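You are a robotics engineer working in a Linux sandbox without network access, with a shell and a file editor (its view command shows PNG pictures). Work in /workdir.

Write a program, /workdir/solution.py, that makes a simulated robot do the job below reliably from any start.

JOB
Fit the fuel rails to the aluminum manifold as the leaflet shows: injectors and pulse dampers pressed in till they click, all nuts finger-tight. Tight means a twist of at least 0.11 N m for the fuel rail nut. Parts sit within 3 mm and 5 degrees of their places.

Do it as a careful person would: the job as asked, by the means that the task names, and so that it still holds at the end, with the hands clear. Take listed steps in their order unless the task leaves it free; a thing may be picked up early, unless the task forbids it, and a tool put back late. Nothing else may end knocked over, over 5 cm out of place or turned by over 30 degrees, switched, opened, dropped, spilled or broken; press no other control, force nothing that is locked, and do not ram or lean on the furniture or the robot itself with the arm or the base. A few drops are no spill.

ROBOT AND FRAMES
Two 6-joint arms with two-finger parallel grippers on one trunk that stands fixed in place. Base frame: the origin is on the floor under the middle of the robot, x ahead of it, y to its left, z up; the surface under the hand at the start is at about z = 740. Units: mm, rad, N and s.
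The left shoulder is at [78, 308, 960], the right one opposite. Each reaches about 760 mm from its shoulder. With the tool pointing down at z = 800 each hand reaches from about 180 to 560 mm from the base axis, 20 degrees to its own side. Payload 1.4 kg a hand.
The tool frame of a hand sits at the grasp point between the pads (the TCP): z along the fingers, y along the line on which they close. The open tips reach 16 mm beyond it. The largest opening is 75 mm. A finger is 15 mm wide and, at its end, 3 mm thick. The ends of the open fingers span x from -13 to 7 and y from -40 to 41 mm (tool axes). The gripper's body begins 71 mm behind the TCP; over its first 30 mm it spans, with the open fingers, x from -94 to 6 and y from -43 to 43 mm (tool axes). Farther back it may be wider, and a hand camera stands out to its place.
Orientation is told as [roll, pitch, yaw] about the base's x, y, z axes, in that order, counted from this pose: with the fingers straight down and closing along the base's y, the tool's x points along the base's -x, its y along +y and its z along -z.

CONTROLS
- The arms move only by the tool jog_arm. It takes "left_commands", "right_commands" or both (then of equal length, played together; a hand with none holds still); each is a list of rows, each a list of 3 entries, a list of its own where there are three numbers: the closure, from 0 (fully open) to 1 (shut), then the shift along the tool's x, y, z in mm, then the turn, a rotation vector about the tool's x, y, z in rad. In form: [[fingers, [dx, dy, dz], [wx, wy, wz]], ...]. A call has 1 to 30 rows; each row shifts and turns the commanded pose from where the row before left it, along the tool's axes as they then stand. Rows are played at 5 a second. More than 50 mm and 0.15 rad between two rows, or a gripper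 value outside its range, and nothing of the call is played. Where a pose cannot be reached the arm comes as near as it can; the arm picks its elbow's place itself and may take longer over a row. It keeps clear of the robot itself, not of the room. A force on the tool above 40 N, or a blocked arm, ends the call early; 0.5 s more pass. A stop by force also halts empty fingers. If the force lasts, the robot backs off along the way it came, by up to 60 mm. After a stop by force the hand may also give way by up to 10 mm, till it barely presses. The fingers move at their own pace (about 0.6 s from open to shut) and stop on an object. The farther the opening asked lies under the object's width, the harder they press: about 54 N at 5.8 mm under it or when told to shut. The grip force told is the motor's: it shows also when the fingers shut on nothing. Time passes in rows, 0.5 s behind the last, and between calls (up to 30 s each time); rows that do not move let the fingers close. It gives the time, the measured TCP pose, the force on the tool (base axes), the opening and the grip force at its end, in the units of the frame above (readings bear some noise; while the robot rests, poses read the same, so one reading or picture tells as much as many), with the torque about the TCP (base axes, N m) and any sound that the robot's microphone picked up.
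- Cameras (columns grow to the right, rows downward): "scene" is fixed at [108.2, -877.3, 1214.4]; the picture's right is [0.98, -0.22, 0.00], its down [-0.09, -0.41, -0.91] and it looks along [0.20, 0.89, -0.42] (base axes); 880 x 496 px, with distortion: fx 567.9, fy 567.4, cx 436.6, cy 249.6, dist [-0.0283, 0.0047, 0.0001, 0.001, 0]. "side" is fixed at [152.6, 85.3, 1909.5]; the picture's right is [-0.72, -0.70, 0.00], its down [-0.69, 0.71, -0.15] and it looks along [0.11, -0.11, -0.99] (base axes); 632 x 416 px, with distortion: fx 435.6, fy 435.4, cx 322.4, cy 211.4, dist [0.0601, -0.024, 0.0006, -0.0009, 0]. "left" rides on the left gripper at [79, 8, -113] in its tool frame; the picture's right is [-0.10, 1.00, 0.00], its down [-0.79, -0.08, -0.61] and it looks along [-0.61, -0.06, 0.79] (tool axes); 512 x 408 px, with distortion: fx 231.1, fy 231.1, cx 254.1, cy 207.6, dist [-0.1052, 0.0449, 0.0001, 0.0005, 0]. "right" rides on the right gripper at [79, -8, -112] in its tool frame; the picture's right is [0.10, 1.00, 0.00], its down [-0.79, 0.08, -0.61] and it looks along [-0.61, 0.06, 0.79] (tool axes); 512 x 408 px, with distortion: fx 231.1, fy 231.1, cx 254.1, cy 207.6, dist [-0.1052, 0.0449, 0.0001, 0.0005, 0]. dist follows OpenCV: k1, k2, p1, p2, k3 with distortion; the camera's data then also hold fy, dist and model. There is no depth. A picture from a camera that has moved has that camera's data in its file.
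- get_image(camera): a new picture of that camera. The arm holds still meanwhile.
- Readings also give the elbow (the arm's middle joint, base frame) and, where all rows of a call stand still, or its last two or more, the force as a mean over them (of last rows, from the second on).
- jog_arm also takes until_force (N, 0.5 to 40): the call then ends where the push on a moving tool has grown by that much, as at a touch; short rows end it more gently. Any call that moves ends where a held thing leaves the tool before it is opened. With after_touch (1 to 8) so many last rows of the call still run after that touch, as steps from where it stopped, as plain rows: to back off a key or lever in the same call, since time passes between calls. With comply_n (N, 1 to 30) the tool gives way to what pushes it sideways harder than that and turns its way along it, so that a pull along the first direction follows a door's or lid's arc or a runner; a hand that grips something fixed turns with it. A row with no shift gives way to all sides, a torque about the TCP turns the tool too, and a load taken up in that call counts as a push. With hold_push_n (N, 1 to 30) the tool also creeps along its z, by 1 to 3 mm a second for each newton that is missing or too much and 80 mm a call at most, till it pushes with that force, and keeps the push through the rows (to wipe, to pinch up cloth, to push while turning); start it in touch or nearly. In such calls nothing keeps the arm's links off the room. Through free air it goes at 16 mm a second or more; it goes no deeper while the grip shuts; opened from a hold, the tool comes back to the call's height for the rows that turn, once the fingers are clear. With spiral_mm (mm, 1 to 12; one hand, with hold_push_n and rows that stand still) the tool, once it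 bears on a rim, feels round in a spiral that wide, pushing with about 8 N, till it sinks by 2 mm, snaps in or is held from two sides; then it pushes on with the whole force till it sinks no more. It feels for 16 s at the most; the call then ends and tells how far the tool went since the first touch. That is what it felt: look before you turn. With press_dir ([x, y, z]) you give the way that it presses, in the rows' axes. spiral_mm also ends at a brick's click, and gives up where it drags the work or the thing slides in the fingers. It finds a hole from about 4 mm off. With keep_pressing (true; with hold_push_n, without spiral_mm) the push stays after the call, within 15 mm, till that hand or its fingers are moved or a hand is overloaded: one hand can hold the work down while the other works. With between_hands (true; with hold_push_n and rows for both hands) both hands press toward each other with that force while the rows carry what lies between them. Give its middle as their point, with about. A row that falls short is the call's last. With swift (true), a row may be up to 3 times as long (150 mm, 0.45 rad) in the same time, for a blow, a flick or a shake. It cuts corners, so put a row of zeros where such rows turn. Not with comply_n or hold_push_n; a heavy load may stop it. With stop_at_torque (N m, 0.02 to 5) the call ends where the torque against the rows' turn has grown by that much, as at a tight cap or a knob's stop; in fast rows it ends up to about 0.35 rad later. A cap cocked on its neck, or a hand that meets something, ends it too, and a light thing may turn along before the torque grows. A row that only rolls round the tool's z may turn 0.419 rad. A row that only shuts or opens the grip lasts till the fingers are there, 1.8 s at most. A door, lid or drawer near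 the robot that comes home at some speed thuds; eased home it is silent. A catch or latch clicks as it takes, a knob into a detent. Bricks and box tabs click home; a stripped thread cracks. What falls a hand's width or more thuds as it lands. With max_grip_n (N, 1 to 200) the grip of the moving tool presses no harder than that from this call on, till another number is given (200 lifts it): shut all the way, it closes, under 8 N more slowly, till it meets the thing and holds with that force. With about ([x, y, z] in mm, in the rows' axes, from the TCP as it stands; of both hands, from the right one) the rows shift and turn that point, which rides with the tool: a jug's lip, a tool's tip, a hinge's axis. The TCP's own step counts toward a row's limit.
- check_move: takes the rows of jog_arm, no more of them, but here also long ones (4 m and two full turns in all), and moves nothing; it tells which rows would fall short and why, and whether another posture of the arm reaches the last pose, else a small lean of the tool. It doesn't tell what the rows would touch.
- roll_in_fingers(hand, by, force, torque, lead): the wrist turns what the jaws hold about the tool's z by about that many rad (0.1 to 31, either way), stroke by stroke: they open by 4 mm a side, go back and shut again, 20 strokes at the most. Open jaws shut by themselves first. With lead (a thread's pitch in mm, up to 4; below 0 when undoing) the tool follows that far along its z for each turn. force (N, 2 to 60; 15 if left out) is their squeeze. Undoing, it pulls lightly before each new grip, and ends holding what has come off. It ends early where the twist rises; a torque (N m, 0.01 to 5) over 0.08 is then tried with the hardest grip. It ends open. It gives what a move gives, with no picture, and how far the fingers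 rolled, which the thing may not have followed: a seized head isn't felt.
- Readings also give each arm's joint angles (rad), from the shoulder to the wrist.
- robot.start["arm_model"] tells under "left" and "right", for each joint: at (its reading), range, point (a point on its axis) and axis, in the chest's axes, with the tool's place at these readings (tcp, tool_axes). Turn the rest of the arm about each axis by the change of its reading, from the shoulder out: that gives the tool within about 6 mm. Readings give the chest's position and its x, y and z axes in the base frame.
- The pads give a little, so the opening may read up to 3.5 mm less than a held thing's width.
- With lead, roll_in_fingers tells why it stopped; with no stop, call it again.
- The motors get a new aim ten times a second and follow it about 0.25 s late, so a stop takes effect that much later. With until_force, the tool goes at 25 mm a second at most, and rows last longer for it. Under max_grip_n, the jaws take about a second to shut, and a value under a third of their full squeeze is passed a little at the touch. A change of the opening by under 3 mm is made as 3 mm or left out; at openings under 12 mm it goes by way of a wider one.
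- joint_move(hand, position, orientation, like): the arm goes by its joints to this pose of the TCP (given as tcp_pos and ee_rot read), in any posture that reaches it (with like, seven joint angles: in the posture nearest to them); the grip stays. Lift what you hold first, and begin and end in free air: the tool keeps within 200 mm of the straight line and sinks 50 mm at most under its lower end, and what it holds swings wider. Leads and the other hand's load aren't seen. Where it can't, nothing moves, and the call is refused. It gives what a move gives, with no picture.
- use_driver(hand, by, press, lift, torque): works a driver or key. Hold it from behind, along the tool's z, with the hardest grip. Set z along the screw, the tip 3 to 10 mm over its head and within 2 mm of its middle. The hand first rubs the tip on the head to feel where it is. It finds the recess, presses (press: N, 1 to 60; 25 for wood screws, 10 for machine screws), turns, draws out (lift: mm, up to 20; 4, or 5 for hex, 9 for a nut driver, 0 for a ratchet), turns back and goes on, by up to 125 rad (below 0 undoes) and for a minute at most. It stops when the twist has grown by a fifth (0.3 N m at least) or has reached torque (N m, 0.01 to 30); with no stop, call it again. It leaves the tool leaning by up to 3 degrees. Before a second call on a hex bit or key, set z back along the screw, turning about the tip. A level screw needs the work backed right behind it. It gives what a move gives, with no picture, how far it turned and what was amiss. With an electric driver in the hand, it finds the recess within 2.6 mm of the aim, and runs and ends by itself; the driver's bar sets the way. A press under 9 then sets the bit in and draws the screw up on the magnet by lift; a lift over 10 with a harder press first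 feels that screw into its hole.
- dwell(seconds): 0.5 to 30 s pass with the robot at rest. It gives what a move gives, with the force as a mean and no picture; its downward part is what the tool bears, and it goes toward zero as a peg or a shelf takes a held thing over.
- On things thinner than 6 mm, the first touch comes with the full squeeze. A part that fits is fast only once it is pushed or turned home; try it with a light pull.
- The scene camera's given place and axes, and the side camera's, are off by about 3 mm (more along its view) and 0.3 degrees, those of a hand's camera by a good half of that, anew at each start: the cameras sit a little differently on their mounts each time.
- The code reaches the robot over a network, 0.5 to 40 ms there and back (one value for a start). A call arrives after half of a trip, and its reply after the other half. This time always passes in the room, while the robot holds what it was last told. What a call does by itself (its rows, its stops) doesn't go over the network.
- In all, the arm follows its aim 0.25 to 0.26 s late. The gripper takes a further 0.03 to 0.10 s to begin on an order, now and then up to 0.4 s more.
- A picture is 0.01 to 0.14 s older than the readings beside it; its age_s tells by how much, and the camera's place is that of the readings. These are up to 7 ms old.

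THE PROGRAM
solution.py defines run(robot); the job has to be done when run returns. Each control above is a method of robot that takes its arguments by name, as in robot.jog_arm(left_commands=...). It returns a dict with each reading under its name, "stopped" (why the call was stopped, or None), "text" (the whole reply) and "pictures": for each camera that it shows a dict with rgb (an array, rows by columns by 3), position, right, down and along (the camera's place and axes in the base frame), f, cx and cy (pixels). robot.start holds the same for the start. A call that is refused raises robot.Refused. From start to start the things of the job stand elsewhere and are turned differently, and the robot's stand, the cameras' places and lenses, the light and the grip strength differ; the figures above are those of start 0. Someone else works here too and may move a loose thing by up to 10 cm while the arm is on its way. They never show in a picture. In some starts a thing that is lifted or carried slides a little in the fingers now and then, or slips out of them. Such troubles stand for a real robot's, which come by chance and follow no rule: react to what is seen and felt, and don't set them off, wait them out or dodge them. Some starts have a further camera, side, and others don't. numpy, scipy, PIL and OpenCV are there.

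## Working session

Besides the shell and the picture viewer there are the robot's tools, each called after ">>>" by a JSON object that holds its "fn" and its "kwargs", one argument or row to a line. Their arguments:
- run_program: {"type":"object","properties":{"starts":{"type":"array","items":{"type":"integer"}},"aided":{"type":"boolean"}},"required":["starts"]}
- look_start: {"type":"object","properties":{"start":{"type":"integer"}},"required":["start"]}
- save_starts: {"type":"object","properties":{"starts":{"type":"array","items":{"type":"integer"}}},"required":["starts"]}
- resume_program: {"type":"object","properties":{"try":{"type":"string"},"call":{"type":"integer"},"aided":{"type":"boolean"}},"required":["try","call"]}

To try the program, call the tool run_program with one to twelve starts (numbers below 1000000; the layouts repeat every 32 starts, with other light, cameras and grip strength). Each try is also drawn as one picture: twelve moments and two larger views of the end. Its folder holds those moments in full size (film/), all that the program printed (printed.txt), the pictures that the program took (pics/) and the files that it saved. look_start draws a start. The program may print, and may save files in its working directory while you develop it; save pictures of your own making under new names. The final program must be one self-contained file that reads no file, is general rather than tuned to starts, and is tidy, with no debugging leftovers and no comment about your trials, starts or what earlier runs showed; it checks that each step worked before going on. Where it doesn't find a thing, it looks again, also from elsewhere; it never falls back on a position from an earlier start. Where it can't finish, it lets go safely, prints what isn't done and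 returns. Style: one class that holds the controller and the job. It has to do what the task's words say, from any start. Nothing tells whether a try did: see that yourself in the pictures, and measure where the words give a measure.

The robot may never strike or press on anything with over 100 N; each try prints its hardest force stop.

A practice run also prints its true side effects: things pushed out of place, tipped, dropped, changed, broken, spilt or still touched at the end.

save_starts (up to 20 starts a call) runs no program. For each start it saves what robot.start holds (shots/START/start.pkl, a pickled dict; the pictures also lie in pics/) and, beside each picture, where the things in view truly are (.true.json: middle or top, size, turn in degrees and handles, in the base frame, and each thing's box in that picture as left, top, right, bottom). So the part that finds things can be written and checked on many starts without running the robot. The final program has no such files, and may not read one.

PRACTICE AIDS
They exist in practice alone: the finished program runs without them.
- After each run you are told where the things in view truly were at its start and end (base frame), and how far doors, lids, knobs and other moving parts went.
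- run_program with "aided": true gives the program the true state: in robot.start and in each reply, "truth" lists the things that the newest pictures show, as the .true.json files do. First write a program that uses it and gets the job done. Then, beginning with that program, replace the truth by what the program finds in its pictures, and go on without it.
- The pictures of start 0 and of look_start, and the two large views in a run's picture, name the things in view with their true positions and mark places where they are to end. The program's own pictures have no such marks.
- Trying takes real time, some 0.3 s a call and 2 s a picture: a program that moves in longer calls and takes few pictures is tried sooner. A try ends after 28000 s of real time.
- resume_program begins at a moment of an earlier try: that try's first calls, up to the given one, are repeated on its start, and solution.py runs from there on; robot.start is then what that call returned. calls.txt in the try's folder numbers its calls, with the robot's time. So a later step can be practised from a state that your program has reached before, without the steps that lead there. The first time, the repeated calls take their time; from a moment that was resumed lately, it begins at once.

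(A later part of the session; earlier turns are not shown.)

```bash
cd /workdir && cat src/h_hand.py src/f_plan.py src/z_dev.py
```

```text
    # ----- Handling -----

    def stations(self, part):
        """The sites where a part can be set down to be taken anew."""
        kind, scene = part.kind, self.scene(without=[part])
        cells = np.array([(x, y, BENCH + 10.0) for x in range(230, 620, 15) for y in range(-540, 541, 15)])
        room = clearance(cells, scene, 90) - kind.shape.radius
        out = np.linalg.norm(cells[:, None, :2] - [shoulder(side)[:2] for side in SIDES.values()], axis=2)
        merit = np.minimum(room, 45) / 15 - np.abs(out.min(1) - 350) / 80 + 1.5 * (out.max(1) < 560)
        merit = np.where(room > 16, merit, -np.inf)
        sites = []
        for _ in range(3 if kind.name == "rail" else 9):
            if np.isinf(merit.max()):
                break
            spot = cells[merit.argmax()]
            merit[np.linalg.norm(cells - spot, axis=1) < 75] = -np.inf
            for rest, toll in zip(kind.rests, kind.tolls):
                T = resting(kind, rest, BENCH)
                T = shift(*-apply(T, kind.shape.middle)[:2], 0) @ T
                sites += [site(shift(*spot[:2], 0) @ yaw @ T, toll=toll)
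                          for yaw in SPINS[:1 if kind.round and abs(rest[2]) > 0.9 else None:2]]
        for T in self.sockets(kind) if kind.name == "injector" else ():
            if clearance(apply(T, [(0, 0, 30)]), scene, 30)[0] > 10:
                sites += [site(T @ yaw, COLLAR, 1.0, RACK) for yaw in SPINS[::2]]
        return sites

    def depth_of(self, part):
        """How far a loose part has to be lifted to be out of the hole that it stands in."""
        point = apply(part.pose, part.kind.shape.corners)
        point = point[point[:, 2].argmin()]
        return max(max(self.levels_at(point, 0)) - point[2], 0.0)

    def plan(self, part, seat, arm=None, makeshift=False):
        """The cost and the holds that bring a part to a seat, from where it lies or from the hand of an arm."""
        sites = [site(part.pose, self.depth_of(part)), site(self.manifold @ seat.place, seat.depth, anchor=seat)]
        scene, more, held = self.scene(without=[part]), [], None
        if arm:
            held = int(arm is self.arms[1])
            more = [Record(tools=[arm.grasp], widths=[arm.opening], demerits=[0.0], plays=[min(PLAY, WIDEST - arm.opening)])]
        elif makeshift:
            more = makeshift_grasps(self.arms, part, sites[0].depth, scene, self.random)
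        cost, holds = plan_moves(self.arms, part.kind, sites, scene, more, held)
        if cost > (5 if arm else 9):
            cost, holds = plan_moves(self.arms, part.kind, sites + self.stations(part), scene, more, held)
        return cost, holds

    def confirm(self, part, view):
        """Refines a resting part's pose from a near picture; gives the small move that it made, or None."""
        kind, scene = part.kind, self.scene(without=[part])
        found = fit([view], kind.shape, part.pose, resting_prior(part.pose), scene, (10, 7, 5, 3, 2, 2), most=300)
        spots = apply(found.pose, kind.spots)
        spots = spots[shown(view, spots, scene)]
        merit = found.score * showing(view, kind.paint, project(view, spots[None])).mean() if len(spots) > 8 else 0
        old, new = apply(part.pose, kind.shape.middle), apply(found.pose, kind.shape.middle)
        log("   confirm", kind.name, round(merit, 2), new - old)
        DEBUG.append((view, kind, found))
        if merit < 0.4:
            return None
        twist = swing(part.pose[:3, 2], found.pose[:3, 2]) if kind.round else found.pose @ inverse(part.pose)
        yaw = 0 if kind.round and abs(part.pose[2, 2]) > 0.9 else turn_of(twist)[2]
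        move = shift(new - old) @ turn(yaw * Z, old)
        part.pose = move @ part.pose
        return move

    def measure_grasp(self, arm, view, doubt=1.0):
        """Finds how the held part sits in the fingers; gives whether it is seen there."""
        kind, tool = arm.held.kind, view.pose @ inverse(true_mount(arm))
        T = tool @ inverse(arm.grasp)
        spread = np.array([2.5 * doubt, 0.7, 2.5 * doubt, 0.03, 0.1 * doubt, 0.03])
        prior = stiffness(spread[:3], spread[3:], tool[:3, :3])
        own = T[:3, 2] if kind.name == "injector" else T[:3, 0] * (kind.name == "rail")
        turns = np.linalg.inv(prior[3:, 3:]) + np.outer(own, own) * (0.1 * doubt) ** 2
        prior[3:, 3:] = np.linalg.inv(turns)
        prior, best = pivoted(prior, tool[:3, 3] - T[:3, 3]), None
        for attempt in range(8):
            step = self.random.normal(0, 1.5 * spread) * (attempt > 0)
            guess = tool @ shift(step[:3]) @ turn(step[3:]) @ inverse(arm.grasp)
            found = fit([view], kind.shape, guess, prior, self.scene(), (8, 5, 3, 2, 2), mean=T, most=300)
            best = found if best is None or found.score > best.score else best
            if best.score > 0.55:
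                break
        change = inverse(arm.grasp) @ inverse(best.pose) @ tool
        log("   grasp", attempt, round(best.score, 2), round(best.count), change[:3, 3], turn_of(change) * 57)
        DEBUG.append((view, kind, best))
        if best.score > 0.3:
            arm.grasp = inverse(best.pose) @ tool
        return best.score > 0.3

    def take(self, part, hold):
        """Picks a part up as planned; gives whether it is in the hand."""
        arm, back = hold.arm, shift(0, 0, -STAND_OFF)
        arm.closure = 1 - (hold.width + hold.play) / WIDEST
        if not self.go(arm, readings_for(arm, hold.pose @ hold.grasp @ back)):
            return False
        view = self.look(arm)
        move = self.confirm(part, view)
        if move is None:
            part.worth = 0.1
            self.notice(view)
            return False
        target = move @ hold.pose @ hold.grasp
        self.glide(arm, target @ shift(0, 0, -0.8 * STAND_OFF), target @ shift(0, 0, -16))
        self.settle(arm, target, -8 * target[:3, 2], 1.2, tries=3)
        miss = (inverse(target) @ self.tool(arm))[:3, 3]
        self.grip(arm, 0)
        log("   shut", round(arm.opening, 1), round(hold.width, 1), miss)
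        if not -5 < arm.opening - hold.width < 2.5:
            self.let_go(hold)
            return False
        arm.held, arm.grasp = part, hold.grasp @ shift(miss[0], 0, miss[2])
        lifted = shift(0, 0, hold.site.depth + HOVER) @ self.tool(arm)
        return self.glide(arm, lifted) and self.measure_grasp(arm, self.look(arm))

    def let_go(self, hold):
        """Opens the fingers and draws them back."""
        arm = hold.arm
        if arm.held:
            arm.held.pose, arm.held = self.tool(arm) @ inverse(arm.grasp), None
        tool = self.tool(arm)
        self.grip(arm, hold.width + hold.play)
        return self.glide(arm, tool @ shift(0, 0, -STAND_OFF))

    def anchor_seen(self, view, anchor):
        """How the picture shows the manifold or the board that a site belongs to moved from its listed pose."""
        if anchor is None:
            return np.eye(4)
        shape, T = next(((board.shape, T) for board, T in self.boards if board is anchor), (MANIFOLD, self.manifold))
        scene = [thing for thing in self.scene() if thing[0] is not shape] + self.loads()
        prior = stiffness([4, 4, 2], 0.01 if shape is MANIFOLD else 0.003)
        found = fit([view], shape, T, prior, scene, (8, 5, 3, 2, 2), most=900)
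        log("   anchor", round(found.score, 2), round(found.count), difference(found.pose, T) * [1, 1, 1, 57, 57, 57])
        DEBUG.append((view, Record(shape=shape, name="anchor"), found))
        return found.pose @ inverse(T) if found.score > (0.35 if shape is MANIFOLD else 0.22) else np.eye(4)

    def hover(self, hold):
        """Carries the held part to just above its site, and gives the pose there as the hand's camera sees it."""
        arm = hold.arm
        if not self.go(arm, readings_for(arm, shift(0, 0, hold.site.depth + HOVER) @ hold.pose @ arm.grasp)):
            return None
        view = self.look(arm)
        move = self.anchor_seen(view, hold.site.anchor)
        return move @ hold.pose if self.measure_grasp(arm, view) else None

    def height(self, arm, place):
        """How far the held part stands above a place."""
        return (self.tool(arm) @ inverse(arm.grasp))[2, 3] - place[2, 3]

    def lower(self, hold, place):
        """Feels the held part into the mouth of its site and lets it down; gives whether it went in."""
        arm, depth = hold.arm, hold.site.depth
        foot = inverse(arm.grasp)[:3, 3]
        ahead = unit((place[:3, 3] - (place @ arm.grasp @ arm.mount)[:3, 3]) * [1, 1, 0])
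        for along, across in ((0, 0), (1.7, 0), (-1.7, 0), (0, 1.5), (0, -1.5), (3.2, 0), (-3.2, 0)) if depth else ():
            aim = shift(along * ahead + across * np.cross(Z, ahead)) @ place @ arm.grasp
            self.settle(arm, shift(0, 0, depth + 2.5) @ aim, 6 * Z, 0.7, foot)
            self.glide(arm, shift(0, 0, depth - 8) @ aim, speed=0.1)
            log("   feel", along, across, difference(self.tool(arm) @ inverse(arm.grasp), shift(0, 0, depth) @ place) * [1, 1, 1, 57, 57, 57], arm.force)
            if self.height(arm, place) < depth - 4.5:
                break
            self.glide(arm, shift(0, 0, 7) @ self.tool(arm))
        else:
            if depth:
                return False
        here = self.tool(arm) if depth else place @ arm.grasp
        self.glide(arm, shift(0, 0, (place @ arm.grasp)[2, 3] - here[2, 3] - 1.5) @ here, speed=0.15)
        log("   down", difference(self.tool(arm) @ inverse(arm.grasp), place) * [1, 1, 1, 57, 57, 57], arm.force)
        return True

    def press(self, arm, point, most):
        """Pushes down at a point of the tool, harder and harder; gives whether something clicked."""
        here, clicked = self.tool(arm), False
        for low in np.arange(0, most, 8.0):
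            self.bear(arm, [here] * 4, np.outer(low + np.array([3, 6, 8, 8]), -Z), point)
            clicked = "snap" in self.reply["text"] or "click" in self.reply["text"]
            log("   press", low + 8, difference(self.tool(arm), here) * [1, 1, 1, 57, 57, 57], arm.force)
            if clicked or self.reply["stopped"]:
                break
        self.bear(arm, [here] * 4, np.outer([0.6 * low, 0.3 * low, 1, 1], -Z), point)
        return clicked

    def sweep_of(self, arm, place, grasp, opening):
        """The widest turn of the hand about a nut's axis: the headings at its two ends, the higher first."""
        yaws = np.radians(np.arange(0, 720, 5))
        angles = readings_for(arm, place @ spin(2, yaws) @ grasp)
        free = slack(angles) > 0.06
        if free.any():
            free[free] = room_for(arm, angles[free], self.scene(without=[arm.held] + self.fitted("nut", place)), opening, horizon=4) > 1
        runs = [list(rows) for able, rows in itertools.groupby(range(len(yaws)), lambda k: free[k]) if able]
        rows = max(runs, key=len, default=[0])
        return yaws[rows[-1]], yaws[rows[0]]

    def fitted(self, name, place):
        return [seat.part for seat in self.seats[name] if seat.part and np.linalg.norm((seat.part.pose - place)[:2, 3]) < 20]

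    def leave(self, hold):
        """Sets the held part down at a station."""
        arm, part, place = hold.arm, hold.arm.held, self.hover(hold)
        if place is None or not self.lower(hold, place):
            return False
        self.let_go(hold)
        part.pose = place
        return True

    def install(self, hold):
        """Puts the held part into its seat."""
        arm, part, seat, place = hold.arm, hold.arm.held, hold.site.anchor, self.hover(hold)
        if place is None or not self.lower(hold, place):
            return False
        foot = inverse(arm.grasp)[:3, 3]
        done = self.press(arm, foot, 32 if part.kind.name in ("injector", "damper") else 16)
        self.let_go(hold)
        part.pose, part.seat, seat.part = self.manifold @ seat.place, seat, part
        return True

    def fit_all(self, kind):
        """Fills all seats of a kind."""
        for _ in range(8):
            seat = next((seat for seat in self.seats[kind.name] if seat.part is None), None)
            if seat is None:
                return True
            arm = next((arm for arm in self.arms if arm.held), None)
            if arm:
                cost, holds = self.plan(arm.held, seat, arm)
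                log("PLAN", round(cost, 1), " | ".join(map(tell, holds)))
                log("DONE", (self.install if len(holds) == 1 else self.leave)(holds[0]))
                HOOK[0](self, arm)
            else:
                for makeshift in (False, True):
                    plans = [(self.plan(part, seat, makeshift=makeshift), part) for part in self.loose(kind)]
                    (cost, holds), part = min(plans, key=lambda item: item[0][0])
                    if holds:
                        break
                log("PLAN", np.array([c for (c, _), _ in plans]), " | ".join(map(tell, holds)))
                log("TAKEN", self.take(part, holds[0]))
        return False


# ---------------------------------------------------------------------------
# Planning: the cheapest chain of grasps and set-downs that takes a part to its seat
# ---------------------------------------------------------------------------

STAND_OFF = 30.0  # how far back along the fingers the hand comes from
HOVER = 12.0     # how high a part hangs over the mouth of its place


def site(T, depth=0.0, toll=0.0, anchor=None):
    """A pose in which a part can be taken or left."""
    return Record(pose=T, depth=depth, toll=toll, anchor=anchor)


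def strain(angles):
    """The demerit of postures near a joint's limit or with the elbow nearly straight."""
    return 1.5 * np.exp(-np.maximum(slack(angles), 0) / 0.06) + 2 * np.maximum(-0.6 - angles[..., 2], 0)


def approach_poses(tools, depth):
    """For each grasping tool pose: itself, the stand-off behind it, and two on its way up."""
    rises = np.zeros((2, len(tools), 4, 4))
    rises[..., 2, 3] = np.multiply.outer([0.5, 1.0], depth + HOVER + 4)
    return np.stack([tools, tools @ shift(0, 0, -STAND_OFF), *(tools + rises)])


def joined(*tables):
    """Records of arrays, end to end."""
    return Record(**{name: np.concatenate([getattr(table, name) for table in tables]) for name in vars(tables[0])})


def picked(table, rows):
    return Record(**{name: column[rows] for name, column in vars(table).items()})


def makeshift_grasps(arms, part, depth, scene, random, count=40000):
    """Grasps drawn at random that reach a part in an awkward place, the best first."""
    kind, draw = part.kind, random.uniform
    long = int(kind.name != "rail") * 2
    low, high = kind.shape.corners[:, long].min(), kind.shape.corners[:, long].max()
    lines = spin(long, draw(-np.pi, np.pi, count))
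    lines[:, :3, 3] = 22.7 * Z if kind.name == "rail" else 0
    lines[:, long, 3] = draw(low + 2, high - 2, count)
    if kind.name != "rail" and abs(part.pose[2, 2]) < 0.9:
        lines[::5] = shift(0, 0, (low + high) / 2) @ spin(0, np.pi / 2)
    bites = np.tile(np.eye(4), (count, 1, 1))
    bites[:, 0, 3], bites[:, 2, 3] = draw(-4, 5, count), np.minimum(draw(-13, -3, count), draw(-13, 3, count))
    tools = lines @ spin(1, draw(-np.pi, np.pi, count)) @ FINGERS_DOWN @ bites
    axes = part.pose[2, :3] @ tools[:, :3, :3]
    tools = tools[(axes[:, 2] < -0.38) & (np.abs(axes[:, 1]) < 0.7)]
    found = []
    for arm in arms:
        able = tools[slack(readings_for(arm, part.pose @ tools, sag=False)) > 0]
        grasps = pinches(kind.pinched, able[:1500], kind.give)
        grasps.plays = np.minimum(draw(4.5, 11, len(grasps.plays)), WIDEST - grasps.widths)
        angles = readings_for(arm, approach_poses(part.pose @ grasps.tools, np.full(len(grasps.plays), depth)))
        able = (slack(angles) > 0).all(0)
        grasps, angles = picked(grasps, able), angles[:, able]
        if able.any():
            gap = room_for(arm, angles, scene, grasps.widths + grasps.plays, horizon=8).min(0)
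            grasps.demerits += 1 + 12 / grasps.plays + 3 * (part.pose[2, :3] @ grasps.tools[:, :3, :3])[:, 1] ** 2
            cost = grasps.demerits + crowding(gap) + strain(angles).max(0)
            found.append(picked(grasps, np.argsort(cost)[:min(np.isfinite(cost).sum(), 25)]))
    return found


def crowding(gap, least=0.3):
    """The demerit of a narrow gap."""
    return np.where(gap > least, 1.5 * np.exp(-np.maximum(gap, -9) / 2), np.inf)


def possible_holds(arms, kind, sites, grasps, free):
    """All ways of holding the part at each site that an arm can reach with the hand above the bench.

    The fingers close nearly level, but for the grasps that are marked as free.
    """
    poses = (np.array([s.pose for s in sites])[:, None] @ kind.twins).reshape(-1, 4, 4)
    ups = poses[:, 2, :3]
    slope = 0.78 if kind.name == "rail" else 0.02 if kind.round else 0.3
    slope = np.where(np.isin(np.arange(len(poses)) // len(kind.twins), (0, 1)), max(slope, 0.14), slope)
    rows, grasp = np.nonzero((ups @ grasps[:, :3, 2].T < -0.38)
                             & (np.abs(ups @ grasps[:, :3, 1].T) < np.maximum(slope[:, None], 0.7 * free)))
    tools = poses[rows] @ grasps[grasp]
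    edge = HAND_BALLS[np.abs(HAND_BALLS[:, 0] + 20) > 10]
    above = (tools[:, 2, ::2] @ edge[:, :3:2].T - edge[:, 3]).min(1) + tools[:, 2, 3] > BENCH + 0.5
    rows, grasp, tools = rows[above], grasp[above], tools[above]
    found = []
    for index, arm in enumerate(arms):
        angles = readings_for(arm, tools, sag=False)
        able = slack(angles) > 0
        found.append((rows[able], grasp[able], np.full(able.sum(), index), strain(angles[able])))
    rows, grasp, arm, cost = map(np.concatenate, zip(*found))
    return Record(poses=poses, rows=rows, site=rows // len(kind.twins), grasp=grasp, arm=arm, cost=cost)


def plan_moves(arms, kind, sites, scene, more=(), held=None):
    """The cheapest way from sites[0] to sites[1], as a cost and a list of holds that take and leave in turn.

    More grasps than the usual may be given. With held, an arm's index, the way begins in that hand, in the last grasp.
    """
    table = joined(kind.grasps, *more)
    grasps, widths, demerits = table.tools, table.widths, table.demerits
    h = possible_holds(arms, kind, sites, grasps, np.arange(len(grasps)) >= len(kind.grasps.tools))
    hold, depth = h.grasp * len(arms) + h.arm, np.array([s.depth for s in sites])[h.site]
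    cost = h.cost + 1.5 + demerits[h.grasp] + np.array([s.toll for s in sites])[h.site] / 2
    if kind.name == "injector":
        cost += 6.0 * (h.site == 1) * (np.abs(widths[h.grasp] - 29) > 3)
    if kind.name == "nut":
        cost += (h.site == 1) * 40 / np.maximum(np.bincount(hold, h.site == 1)[hold], 1)
    present, held = (None, False) if held is None else ((len(grasps) - 1) * len(arms) + held, True)
    if held:
        cost[(h.site == 0) | ((h.grasp == len(grasps) - 1) & (hold != present))] = np.inf
    checked = np.isinf(cost)

    def distances(source, allowed, first_hold=None):
        to_site, to_hold = np.full(len(sites), np.inf), np.full(len(grasps) * len(arms), np.inf)
        if first_hold is None:
            to_site[source] = 0
        else:
            to_hold[first_hold] = 0
        for _ in range(5):
            np.minimum.at(to_hold, hold, np.where(allowed, to_site[h.site] + cost, np.inf))
            np.minimum.at(to_site, h.site, to_hold[hold] + cost)
        return to_site, to_hold

    while True:
        (out_site, out_hold), (back_site, back_hold) = distances(0, h.site != 1, present), distances(1, h.site != 0)
        if np.isinf(out_site[1]):
            return np.inf, []
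        taking, leaving = cost + back_hold[hold], cost + back_site[h.site]
        chain = [] if held else [np.argmin(np.where(h.site == 0, taking, np.inf))]
        while len(chain) < 1 or len(chain) % 2 != held or h.site[chain[-1]] != 1:
            if len(chain) % 2 != held:
                chain.append(np.argmin(np.where(hold == (hold[chain[-1]] if chain else present), leaving, np.inf)))
            else:
                chain.append(np.argmin(np.where(h.site == h.site[chain[-1]], taking, np.inf)))
        if checked[chain].all():
            return out_site[1], [Record(arm=arms[h.arm[k]], site=sites[h.site[k]], pose=h.poses[h.rows[k]],
                                        grasp=grasps[h.grasp[k]], width=widths[h.grasp[k]],
                                        play=table.plays[h.grasp[k]]) for k in chain]
        through = np.where(checked, np.inf, np.minimum(out_site[h.site] + taking, out_hold[hold] + leaving))
        batch = np.union1d(np.argsort(through)[:120], chain)
        batch = batch[~checked[batch]]
        checked[batch] = True
        for index, arm in enumerate(arms):
            rows = batch[h.arm[batch] == index]
            angles = readings_for(arm, approach_poses(h.poses[h.rows[rows]] @ grasps[h.grasp[rows]], depth[rows]))
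            able = (slack(angles) > 0).all(0)
            cost[rows[~able]] = np.inf
            rows, angles = rows[able], angles[:, able]
            if len(rows):
                gap = room_for(arm, angles, scene, (widths + table.plays)[h.grasp[rows]], horizon=8).min(0)
                cost[rows] += crowding(gap, np.where(hold[rows] == present, -1.5, 0.3)) + 0.3 * strain(angles[1:]).max(0)


import pickle, sys, time, os
DEBUG = []
T0 = time.time()
JOB = [None]
HOOK = [lambda *a: 0]


def tell(h):
    T=h.pose@h.grasp;a=h.site.anchor
    return f"{h.arm.name[0]}@{'rack' if a is RACK else 'seat' if a else ''}{h.pose[:2,3].round().astype(int)} t{np.degrees(np.arccos(np.clip(h.pose[2,2],-1,1))):.0f} l{np.degrees(np.arccos(-T[2,2])):.0f} w{h.width:.1f}"
np.set_printoptions(precision=2, suppress=True, linewidth=170)


def log(*words):
    job = JOB[0]
    print("%4.0f #%d" % (job.reply["clock"] if job else 0, getattr(getattr(job, "robot", 0), "calls", 0)), *words, flush=True)


def keep(view):
    view.number = JOB[0].robot.calls
    os.makedirs("views", exist_ok=True)
    slim = {k: x for k, x in vars(view).items() if k not in ("likeness", "own", "arm", "image")}
    slim.update(name=view.arm.name, errors=view.arm.errors.copy(), mount=view.arm.mount, side=view.arm.side,
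                jpg=cv2.imencode(".png", np.clip(view.image + 0.5, 0, 255).astype(np.uint8))[1])
    pickle.dump(slim, open("views/%d.pkl" % view.number, "wb"))
```

```bash
cd /workdir && cat src/a_geometry.py src/b_arm.py
```

```text
"""Fits the fuel rails to the manifold in the order of the leaflet."""
import itertools
from types import SimpleNamespace as Record

import cv2
import numpy as np
from scipy.sparse.csgraph import dijkstra
from scipy.spatial import ConvexHull
from scipy.spatial.transform import Rotation

# ---------------------------------------------------------------------------
# Rigid motions: poses are 4 x 4 matrices, in mm and rad
# ---------------------------------------------------------------------------

X, Y, Z = np.eye(3)


def unit(v):
    v = np.asarray(v, float)
    return v / np.maximum(np.linalg.norm(v, axis=-1, keepdims=True), 1e-12)


def pose(axes=np.eye(3), at=(0, 0, 0)):
    T = np.eye(4)
    T[:3, :3], T[:3, 3] = axes, at
    return T


def shift(*at):
    return pose(at=at if len(at) == 3 else at[0])


def turn(vector, about=(0, 0, 0)):
    """The rotation by a rotation vector about a point."""
    R = cv2.Rodrigues(np.asarray(vector, float))[0]
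    return pose(R, about - R @ about)


def turn_of(T):
    return Rotation.from_matrix(T[:3, :3]).as_rotvec()


def inverse(T):
    return pose(T[:3, :3].T, -T[:3, :3].T @ T[:3, 3])


def apply(T, points):
    return np.asarray(points, float) @ T[:3, :3].T + T[:3, 3]


def apply_all(poses, points):
    """The points under each of an array of poses."""
    return points @ np.swapaxes(poses[..., :3, :3], -1, -2) + poses[..., None, :3, 3]


def nudged(T, step):
    """T shifted by step[:3] and turned about its origin by step[3:], in outer axes."""
    return shift(step[:3]) @ turn(step[3:], T[:3, 3]) @ T


def difference(A, B):
    """The step that nudges B onto A."""
    return np.r_[A[:3, 3] - B[:3, 3], turn_of(A @ inverse(B))]


def angle_between(a, b):
    return np.arccos(np.clip(unit(a) @ unit(b), -1, 1))


def swing(a, b, about=(0, 0, 0)):
    """The shortest rotation that takes direction a to direction b."""
    axis = np.cross(a, b)
    if np.linalg.norm(axis) < 1e-9:
        axis = np.cross(a, X if abs(unit(a)[0]) < 0.9 else Y)
    return turn(unit(axis) * angle_between(a, b), about)


def wrap(angle):
    return (angle + np.pi) % (2 * np.pi) - np.pi


def heading(v):
    return np.arctan2(v[1], v[0])


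# ---------------------------------------------------------------------------
# Bodies: unions of painted convex solids, used for seeing and for keeping clear
# ---------------------------------------------------------------------------

PAINTS = {
    "wood": (160, 122, 82), "alloy": (120, 120, 124), "hole": (28, 26, 26),
    "black": (42, 40, 42), "teal": (35, 125, 125), "steel": (160, 152, 150),
    "red": (150, 30, 30), "brass": (150, 110, 28), "seal": (110, 45, 30),
    "robot": (48, 46, 46), "paper": (190, 180, 175),
}
PAINT = {name: index for index, name in enumerate(PAINTS)}


def solid(paint, points):
    """The convex hull of points, with its planes and the edges between them."""
    hull = ConvexHull(np.asarray(points, float))
    _, first, face = np.unique(hull.equations.round(4) + 0.0, axis=0, return_index=True, return_inverse=True)
    edges = {}
    for i, (corners, others) in enumerate(zip(hull.simplices, hull.neighbors)):
        for k, j in enumerate(others):
            if i < j and face[i] != face[j]:
                edges[tuple(np.delete(corners, k))] = hull.equations[[i, j], :3]
    corners = hull.points[hull.vertices]
    middle = (corners.min(0) + corners.max(0)) / 2
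    return Record(paint=PAINT[paint], corners=corners, planes=hull.equations[first], middle=middle,
                  radius=np.linalg.norm(corners - middle, axis=1).max(),
                  edges=hull.points[list(edges)], normals=np.array(list(edges.values())))


def lathe(paint, profile, place=np.eye(4), sides=24):
    """A round solid from a convex profile of (height, radius) pairs."""
    a = 2 * np.pi * np.arange(sides) / sides
    return solid(paint, apply(place, np.vstack([np.c_[r * np.cos(a), r * np.sin(a), np.full(sides, z)]
                                                for z, r in profile])))


def rod(paint, radius, low, high, place=np.eye(4), sides=24):
    return lathe(paint, [(low, radius), (high, radius)], place, sides)


def slab(paint, half_x, half_y, low, high, corner=0.0, place=np.eye(4)):
    """A box whose upright edges are rounded."""
    arc = [(np.cos(a), np.sin(a)) for a in np.linspace(0, np.pi / 2, 5 if corner else 1)]
    return solid(paint, apply(place, [(sx * (half_x - corner + corner * c), sy * (half_y - corner + corner * s), z)
                                      for sx in (-1, 1) for sy in (-1, 1) for c, s in arc for z in (low, high)]))


def body(solids, spacing=2.0):
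    """Solids joined, with points spread along their edges."""
    points, tangents, normals, owners, lengths = [], [], [], [], []
    for index, s in enumerate(solids):
        for (a, b), pair in zip(s.edges, s.normals):
            length = np.linalg.norm(b - a)
            count = max(int(length / spacing + 0.7), int(length > 0.6))
            for k in range(count):
                points.append(a + (b - a) * (k + 0.5) / count)
                tangents.append((b - a) / length)
                normals.append(pair)
                owners.append(index)
                lengths.append(length / count)
    corners = np.vstack([s.corners for s in solids])
    middle = (corners.min(0) + corners.max(0)) / 2
    return Record(solids=solids, points=np.array(points), tangents=np.array(tangents), normals=np.array(normals),
                  owners=np.array(owners), paints=np.array([solids[i].paint for i in owners]), lengths=np.array(lengths),
                  middles=np.array([s.middle for s in solids]), radii=np.array([s.radius for s in solids]),
                  corners=corners, middle=middle, radius=np.linalg.norm(corners - middle, axis=1).max())


def cast(origin, directions, scene):
    """Distance, paint, scene index and surface normal of what each ray meets first; the bare bench is index -1."""
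    depth = np.full(len(directions), np.inf)
    paint = np.full(len(directions), PAINT["wood"])
    owner = np.full(len(directions), -1)
    normal = np.tile(Z, (len(directions), 1))
    for index, (shape, T) in enumerate(scene):
        eye = apply(inverse(T), origin)
        rays = directions @ T[:3, :3]
        to_body = shape.middle - eye
        near = np.flatnonzero(to_body @ to_body - np.maximum(rays @ to_body, 0) ** 2 < shape.radius ** 2)
        if not len(near):
            continue
        to_solids = shape.middles - eye
        crossing = (to_solids ** 2).sum(1) - np.maximum(rays[near] @ to_solids.T, 0) ** 2 < shape.radii ** 2
        for k in np.flatnonzero(crossing.any(0)):
            s, rows = shape.solids[k], near[crossing[:, k]]
            slope = rays[rows] @ s.planes[:, :3].T + 1e-12
            reach = -(s.planes[:, :3] @ eye + s.planes[:, 3]) / slope
            entries = np.where(slope < 0, reach, -np.inf)
            enter, leave = entries.max(1), np.where(slope > 0, reach, np.inf).min(1)
            hit = (enter < leave) & (enter > 0) & (enter < depth[rows])
            rows = rows[hit]
            depth[rows], paint[rows], owner[rows] = enter[hit], s.paint, index
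            normal[rows] = s.planes[entries[hit].argmax(1), :3] @ T[:3, :3].T
    return depth, paint, owner, normal


def clearance(points, scene, horizon=40.0):
    """A lower bound of each point's distance from the scene, capped at the horizon."""
    gap = np.full(len(points), horizon)
    for shape, T in scene:
        near = np.flatnonzero(((points - apply(T, shape.middle)) ** 2).sum(1) < (shape.radius + horizon) ** 2)
        if not len(near):
            continue
        local = apply(inverse(T), points[near])
        apart = (local ** 2).sum(1)[:, None] - 2 * local @ shape.middles.T + (shape.middles ** 2).sum(1)
        close = apart < (shape.radii + horizon) ** 2
        for k in np.flatnonzero(close.any(0)):
            planes, rows = shape.solids[k].planes, close[:, k]
            distance = (local[rows] @ planes[:, :3].T + planes[:, 3]).max(1)
            gap[near[rows]] = np.minimum(gap[near[rows]], distance)
    return gap



# ---------------------------------------------------------------------------
# The arms: their geometry, the errors of their readings, and the room they take
# ---------------------------------------------------------------------------

SIDES = {"left": 1, "right": -1}
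JOINTS = [(2, (0, 0, 0)), (1, (20, 0, 0)), (1, (0, 0, 264)), (1, (245, 0, 60)), (0, (0, 0, -74)), (2, (0, 0, 0))]
FINGERS_DOWN = pose(np.diag([-1.0, 1.0, -1.0]))
FLANGE = shift(-44, 0, -166.3) @ FINGERS_DOWN
LOWEST = np.array([-2.4, -1.2, -1.1, -3.0, -1.5, -2.03])
HIGHEST = np.array([2.4, 2.0, 1.4, -0.06, 1.5, 2.03])
MASSES = [(1, 1.2, (0, 0, 132)), (2, 1.0, (122, 0, 30)), (3, 0.45, (0, 0, -44)), (6, 0.9, (-40, 0, -105))]
JOINT_STIFFNESS = np.array([80.0, 80.0, 80.0, 20.0, 10.0, 5.0])
JOINT_DELAY = np.array([0.06, 0.06, 0.06, 0.15, 0.18, 0.2])
DEAD_BAND = np.array([0.0065, 0.0065, 0.007, 0.01, 0.01, 0.01])
WIDEST = 75.0
TRUNK_GUARD = 1.0
BENCH = 740.0

# How far each unknown of an arm may be off: base, joint zeros, sag per N m, play, and the camera's mount.
ARM_SPREAD = np.r_[20, 20, 10, 0.02, 0.02, 0.002, np.full(6, 0.06), 1e-5, 0.001, 0.001, 0.01, 0.01, 1e-5,
                   np.full(6, 0.002), np.full(3, 1.2), np.full(3, 0.003)]
USUAL_ERRORS = np.r_[np.zeros(13), 0.0009, 0.0009, 0.009, 0.009, np.zeros(13)]


def spin(axis, angles):
    """Rotations about one coordinate axis, for any array of angles."""
    T = np.tile(np.eye(4), np.shape(angles) + (1, 1))
    i, j = (axis + 1) % 3, (axis + 2) % 3
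    T[..., i, i] = T[..., j, j] = np.cos(angles)
    T[..., j, i] = np.sin(angles)
    T[..., i, j] = -T[..., j, i]
    return T


def shoulder(side):
    return np.array([60.0, 300.0 * side, 960.0])


def frames(side, angles):
    """The frames of the six joints and of the tool, for any array of joint angles."""
    T, chain = shift(shoulder(side)), []
    for k, (axis, offset) in enumerate(JOINTS):
        T = T @ shift(offset) @ spin(axis, angles[..., k])
        chain.append(T)
    return np.stack(chain + [T @ FLANGE], -3)


def forward(side, angles):
    return frames(side, angles)[..., 6, :, :]


def backward(side, T):
    """The joint angles for any array of tool poses; NaN where out of reach."""
    wrist = T @ inverse(FLANGE)
    x, y, z = np.moveaxis(wrist[..., :3, 3] - shoulder(side), -1, 0)
    pan = np.arctan2(y, x)
    M = spin(2, -pan) @ wrist
    pitch = np.arctan2(M[..., 0, 2], M[..., 2, 2])
    out, up = np.hypot(x, y) - 20 + 74 * np.sin(pitch), z + 74 * np.cos(pitch)
    span = np.hypot(out, up)
    cosine = (264 ** 2 + span ** 2 - 245 ** 2 - 60 ** 2) / (2 * 264 * span)
    lift = np.arctan2(out, up) - np.arccos(np.where(np.abs(cosine) < 1, cosine, np.nan))
    slope = np.arctan2(60, 245) - np.arctan2(up - 264 * np.cos(lift), out - 264 * np.sin(lift))
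    return np.stack([pan, lift, slope - lift, pitch - slope, -np.arcsin(np.clip(M[..., 1, 2], -1, 1)),
                     np.arctan2(M[..., 1, 0], M[..., 1, 1])], -1)


def slack(angles):
    """The least distance of any joint from its limits; negative where out of reach."""
    return np.nan_to_num(np.minimum(angles - LOWEST, HIGHEST - angles).min(-1), nan=-1.0)


def joint_axes(chain):
    return np.stack([chain[..., k, :3, axis] for k, (axis, _) in enumerate(JOINTS)], -2)


def torques(chain, point, force):
    """The joints' torques, in N m, from a force at a point."""
    return (joint_axes(chain) * np.cross(point[..., None, :] - chain[..., :6, :3, 3], force)).sum(-1) / 1000


def weight_torques(side, angles):
    chain = frames(side, angles)
    return sum(torques(chain, (chain[..., link, :3, :] @ np.r_[place, 1]), -9.81 * mass * Z) * (np.arange(6) <= link)
               for link, mass, place in MASSES)


def joint_lag(arm, angles, ways, load=0.0):
    """How far the joints trail their commands as they move in these ways, with further torques to bear."""
    weight = weight_torques(arm.side, angles)
    friction = arm.friction + 0.16 * np.abs(weight - load) / JOINT_STIFFNESS
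    return arm.droop + (load - 0.03 * weight) / JOINT_STIFFNESS + ways * friction


def true_base(arm, errors):
    return shift(errors[:3]) @ turn(errors[3:6], shoulder(arm.side))


def true_frames(arm, angles, pull=0.0, errors=None):
    """Where the arm truly is at these readings; pull is each motor's way of pulling, from -1 to 1."""
    errors = arm.errors if errors is None else errors
    bend = errors[6:12] + errors[12:18] * weight_torques(arm.side, angles) + errors[18:24] * pull
    return true_base(arm, errors) @ frames(arm.side, angles + bend)


def true_mount(arm, errors=None):
    return nudged(arm.mount, (arm.errors if errors is None else errors)[24:])


def readings_for(arm, T, sag=True):
    """The readings at which the tool truly has these poses."""
    angles = backward(arm.side, inverse(true_base(arm, arm.errors)) @ T) - arm.errors[6:12]
    return angles - arm.errors[12:18] * weight_torques(arm.side, angles) if sag else angles


def usual_mount(side):
    right, along = unit([-0.0975 * side, 0.9952, 0]), unit([-0.6091, -0.0597 * side, 0.7909])
    down = unit(np.cross(along, right))
    return pose(np.array([right, down, np.cross(right, down)]).T, (78.96, 7.67 * side, -112.27))


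def tool_at(point, yaw=0.0, lean=0.0, roll=0.0):
    """A tool pose that leans its fingers out along a heading and is rolled about them."""
    return shift(point) @ spin(2, yaw) @ spin(1, -np.asarray(lean)) @ spin(2, roll) @ FINGERS_DOWN


# A finger's sections from its tip back: z, front x, back x and thickness, in the tool's axes.
FINGER = np.array([(14.7, 6.6, -5.0, 2.8), (-4, 7.1, -20.0, 5.3), (-22, 7.7, -31.6, 10.2),
                   (-44, 8.3, -52.0, 18.9), (-58, 8.7, -76.0, 21.0), (-71, 9.1, -90.0, 20.0)])
PALM = body([slab("robot", 51, 43, -92, -68, place=shift(-39, 0, 0)), rod("robot", 29, -200, -90, shift(-44, 0, 0))], 8)
FINGER_SHAPES = [body([solid("robot", [(x, side * y, z) for z, *xs, thick in pair for x in xs for y in (0, thick)])
                       for pair in zip(FINGER, FINGER[1:])]) for side in (-1, 1)]


def hand_scene(T, opening):
    return [(PALM, T)] + [(shape, T @ shift(0, side * opening / 2, 0)) for side, shape in zip((-1, 1), FINGER_SHAPES)]


def finger_balls():
    """Balls (x, y, z, radius) that fill the finger on the +y side, from its face outward."""
    balls = []
    for z in (13.3, 9, 4, -2, -9, -17, -27, -39, -52, -64):
        front, back, thick = (np.interp(-z, -FINGER[:, 0], FINGER[:, k]) for k in (1, 2, 3))
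        count = int((front - back - thick) / (thick + 1.5)) + 2
        balls += [(x, thick / 2, z, thick / 2) for x in np.linspace(back + 0.6 * thick, front - thick / 2, count)]
    return np.array(balls + [(x, 1.5, 14.6, 1.5) for x in (-5, 5)] + [(-84, 10, -63, 11)])


FINGER_BALLS = finger_balls()
HAND_BALLS = np.vstack([FINGER_BALLS * [1, -1, 1, 1], FINGER_BALLS,
                        [(x, y, -80, 15) for x in np.linspace(-79, 0, 4) for y in np.linspace(-31, 31, 4)],
                        [(-44, 0, z, 33) for z in (-110, -140, -170)],
                        [(x, x / 10, -128 + x / 9, 10) for x in (0, 20, 40, 60)], [(83, 8, -119, 20)]])
BALL_TRAVEL = np.sign(HAND_BALLS[:, 1]) * (np.arange(len(HAND_BALLS)) < 2 * len(FINGER_BALLS)) / 2
LINK_BALLS = [(1, (0, 0, z), 45) for z in (150, 210, 264)] + [
    (2, (x, 0, 60), 40) for x in (20, 75, 130, 185, 245)] + [(3, (0, 0, -40), 42), (3, (0, 0, -74), 42)]
LINK_SHAPES = [(1, body([rod("robot", 45, -30, 300, sides=8)], 99)),
               (2, body([rod("robot", 42, -30, 285, shift(0, 0, 55) @ turn(Y * np.pi / 2), 8)], 99)),
               (3, body([rod("robot", 45, -110, 30, sides=8)], 99)),
               (6, body([slab("robot", 52, 20, -145, -98, place=shift(52, 0, 0))], 99))]
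TRUNK = body([slab("robot", 121, 432, 794, 857, place=shift(42, 0, 0)), rod("robot", 40, 857, 1900, shift(-53, 0, 0), 8),
              *[rod("robot", 48, 857, 990, shift(60, y, 0), 12) for y in (-300, 300)]], 99)


def arm_balls(side, chain, opening, load=np.zeros((0, 4))):
    """Centres and radii of the balls of an arm and its load, for any array of postures.

    The radii hold a margin that grows with the distance from the fingertips.
    """
    hand = (HAND_BALLS[:, :3] + np.multiply.outer(np.multiply.outer(opening, BALL_TRAVEL), Y)) * [1, side, 1]
    axes, origin = np.swapaxes(chain[..., 6, :3, :3], -1, -2), chain[..., 6, None, :3, 3]
    centres = [hand @ axes + origin, load[:, :3] @ axes + origin]
    centres += [(chain[..., link, :3, :] @ np.r_[place, 1])[..., None, :] for link, place, _ in LINK_BALLS]
    margin = 0.045 * np.maximum(np.linalg.norm(HAND_BALLS[:, :3], axis=1) - 15, 0)
    return np.concatenate(centres, -2), np.r_[HAND_BALLS[:, 3] + margin, load[:, 3], [r for _, _, r in LINK_BALLS]]


def room_for(arm, angles, scene, opening, load=np.zeros((0, 4)), horizon=30.0):
    """The least clearance of an arm from a scene, from the bench and from the trunk, in each of these postures."""
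    centres, radii = arm_balls(arm.side, true_frames(arm, angles), opening, load)
    gaps = centres[..., 2] - BENCH - radii
    for group in (radii < 12, radii >= 12):
        points = centres[..., group, :]
        gap = clearance(points.reshape(-1, 3), scene, horizon + radii[group].max()).reshape(points.shape[:-1])
        gaps[..., group] = np.minimum(gaps[..., group], gap - radii[group])
    told = arm_balls(arm.side, frames(arm.side, angles), opening, load)[0]
    guard = clearance(told.reshape(-1, 3), [(TRUNK, np.eye(4))], 90).reshape(gaps.shape) - radii - TRUNK_GUARD
    return np.minimum(np.minimum(gaps, guard).min(-1), horizon)
```

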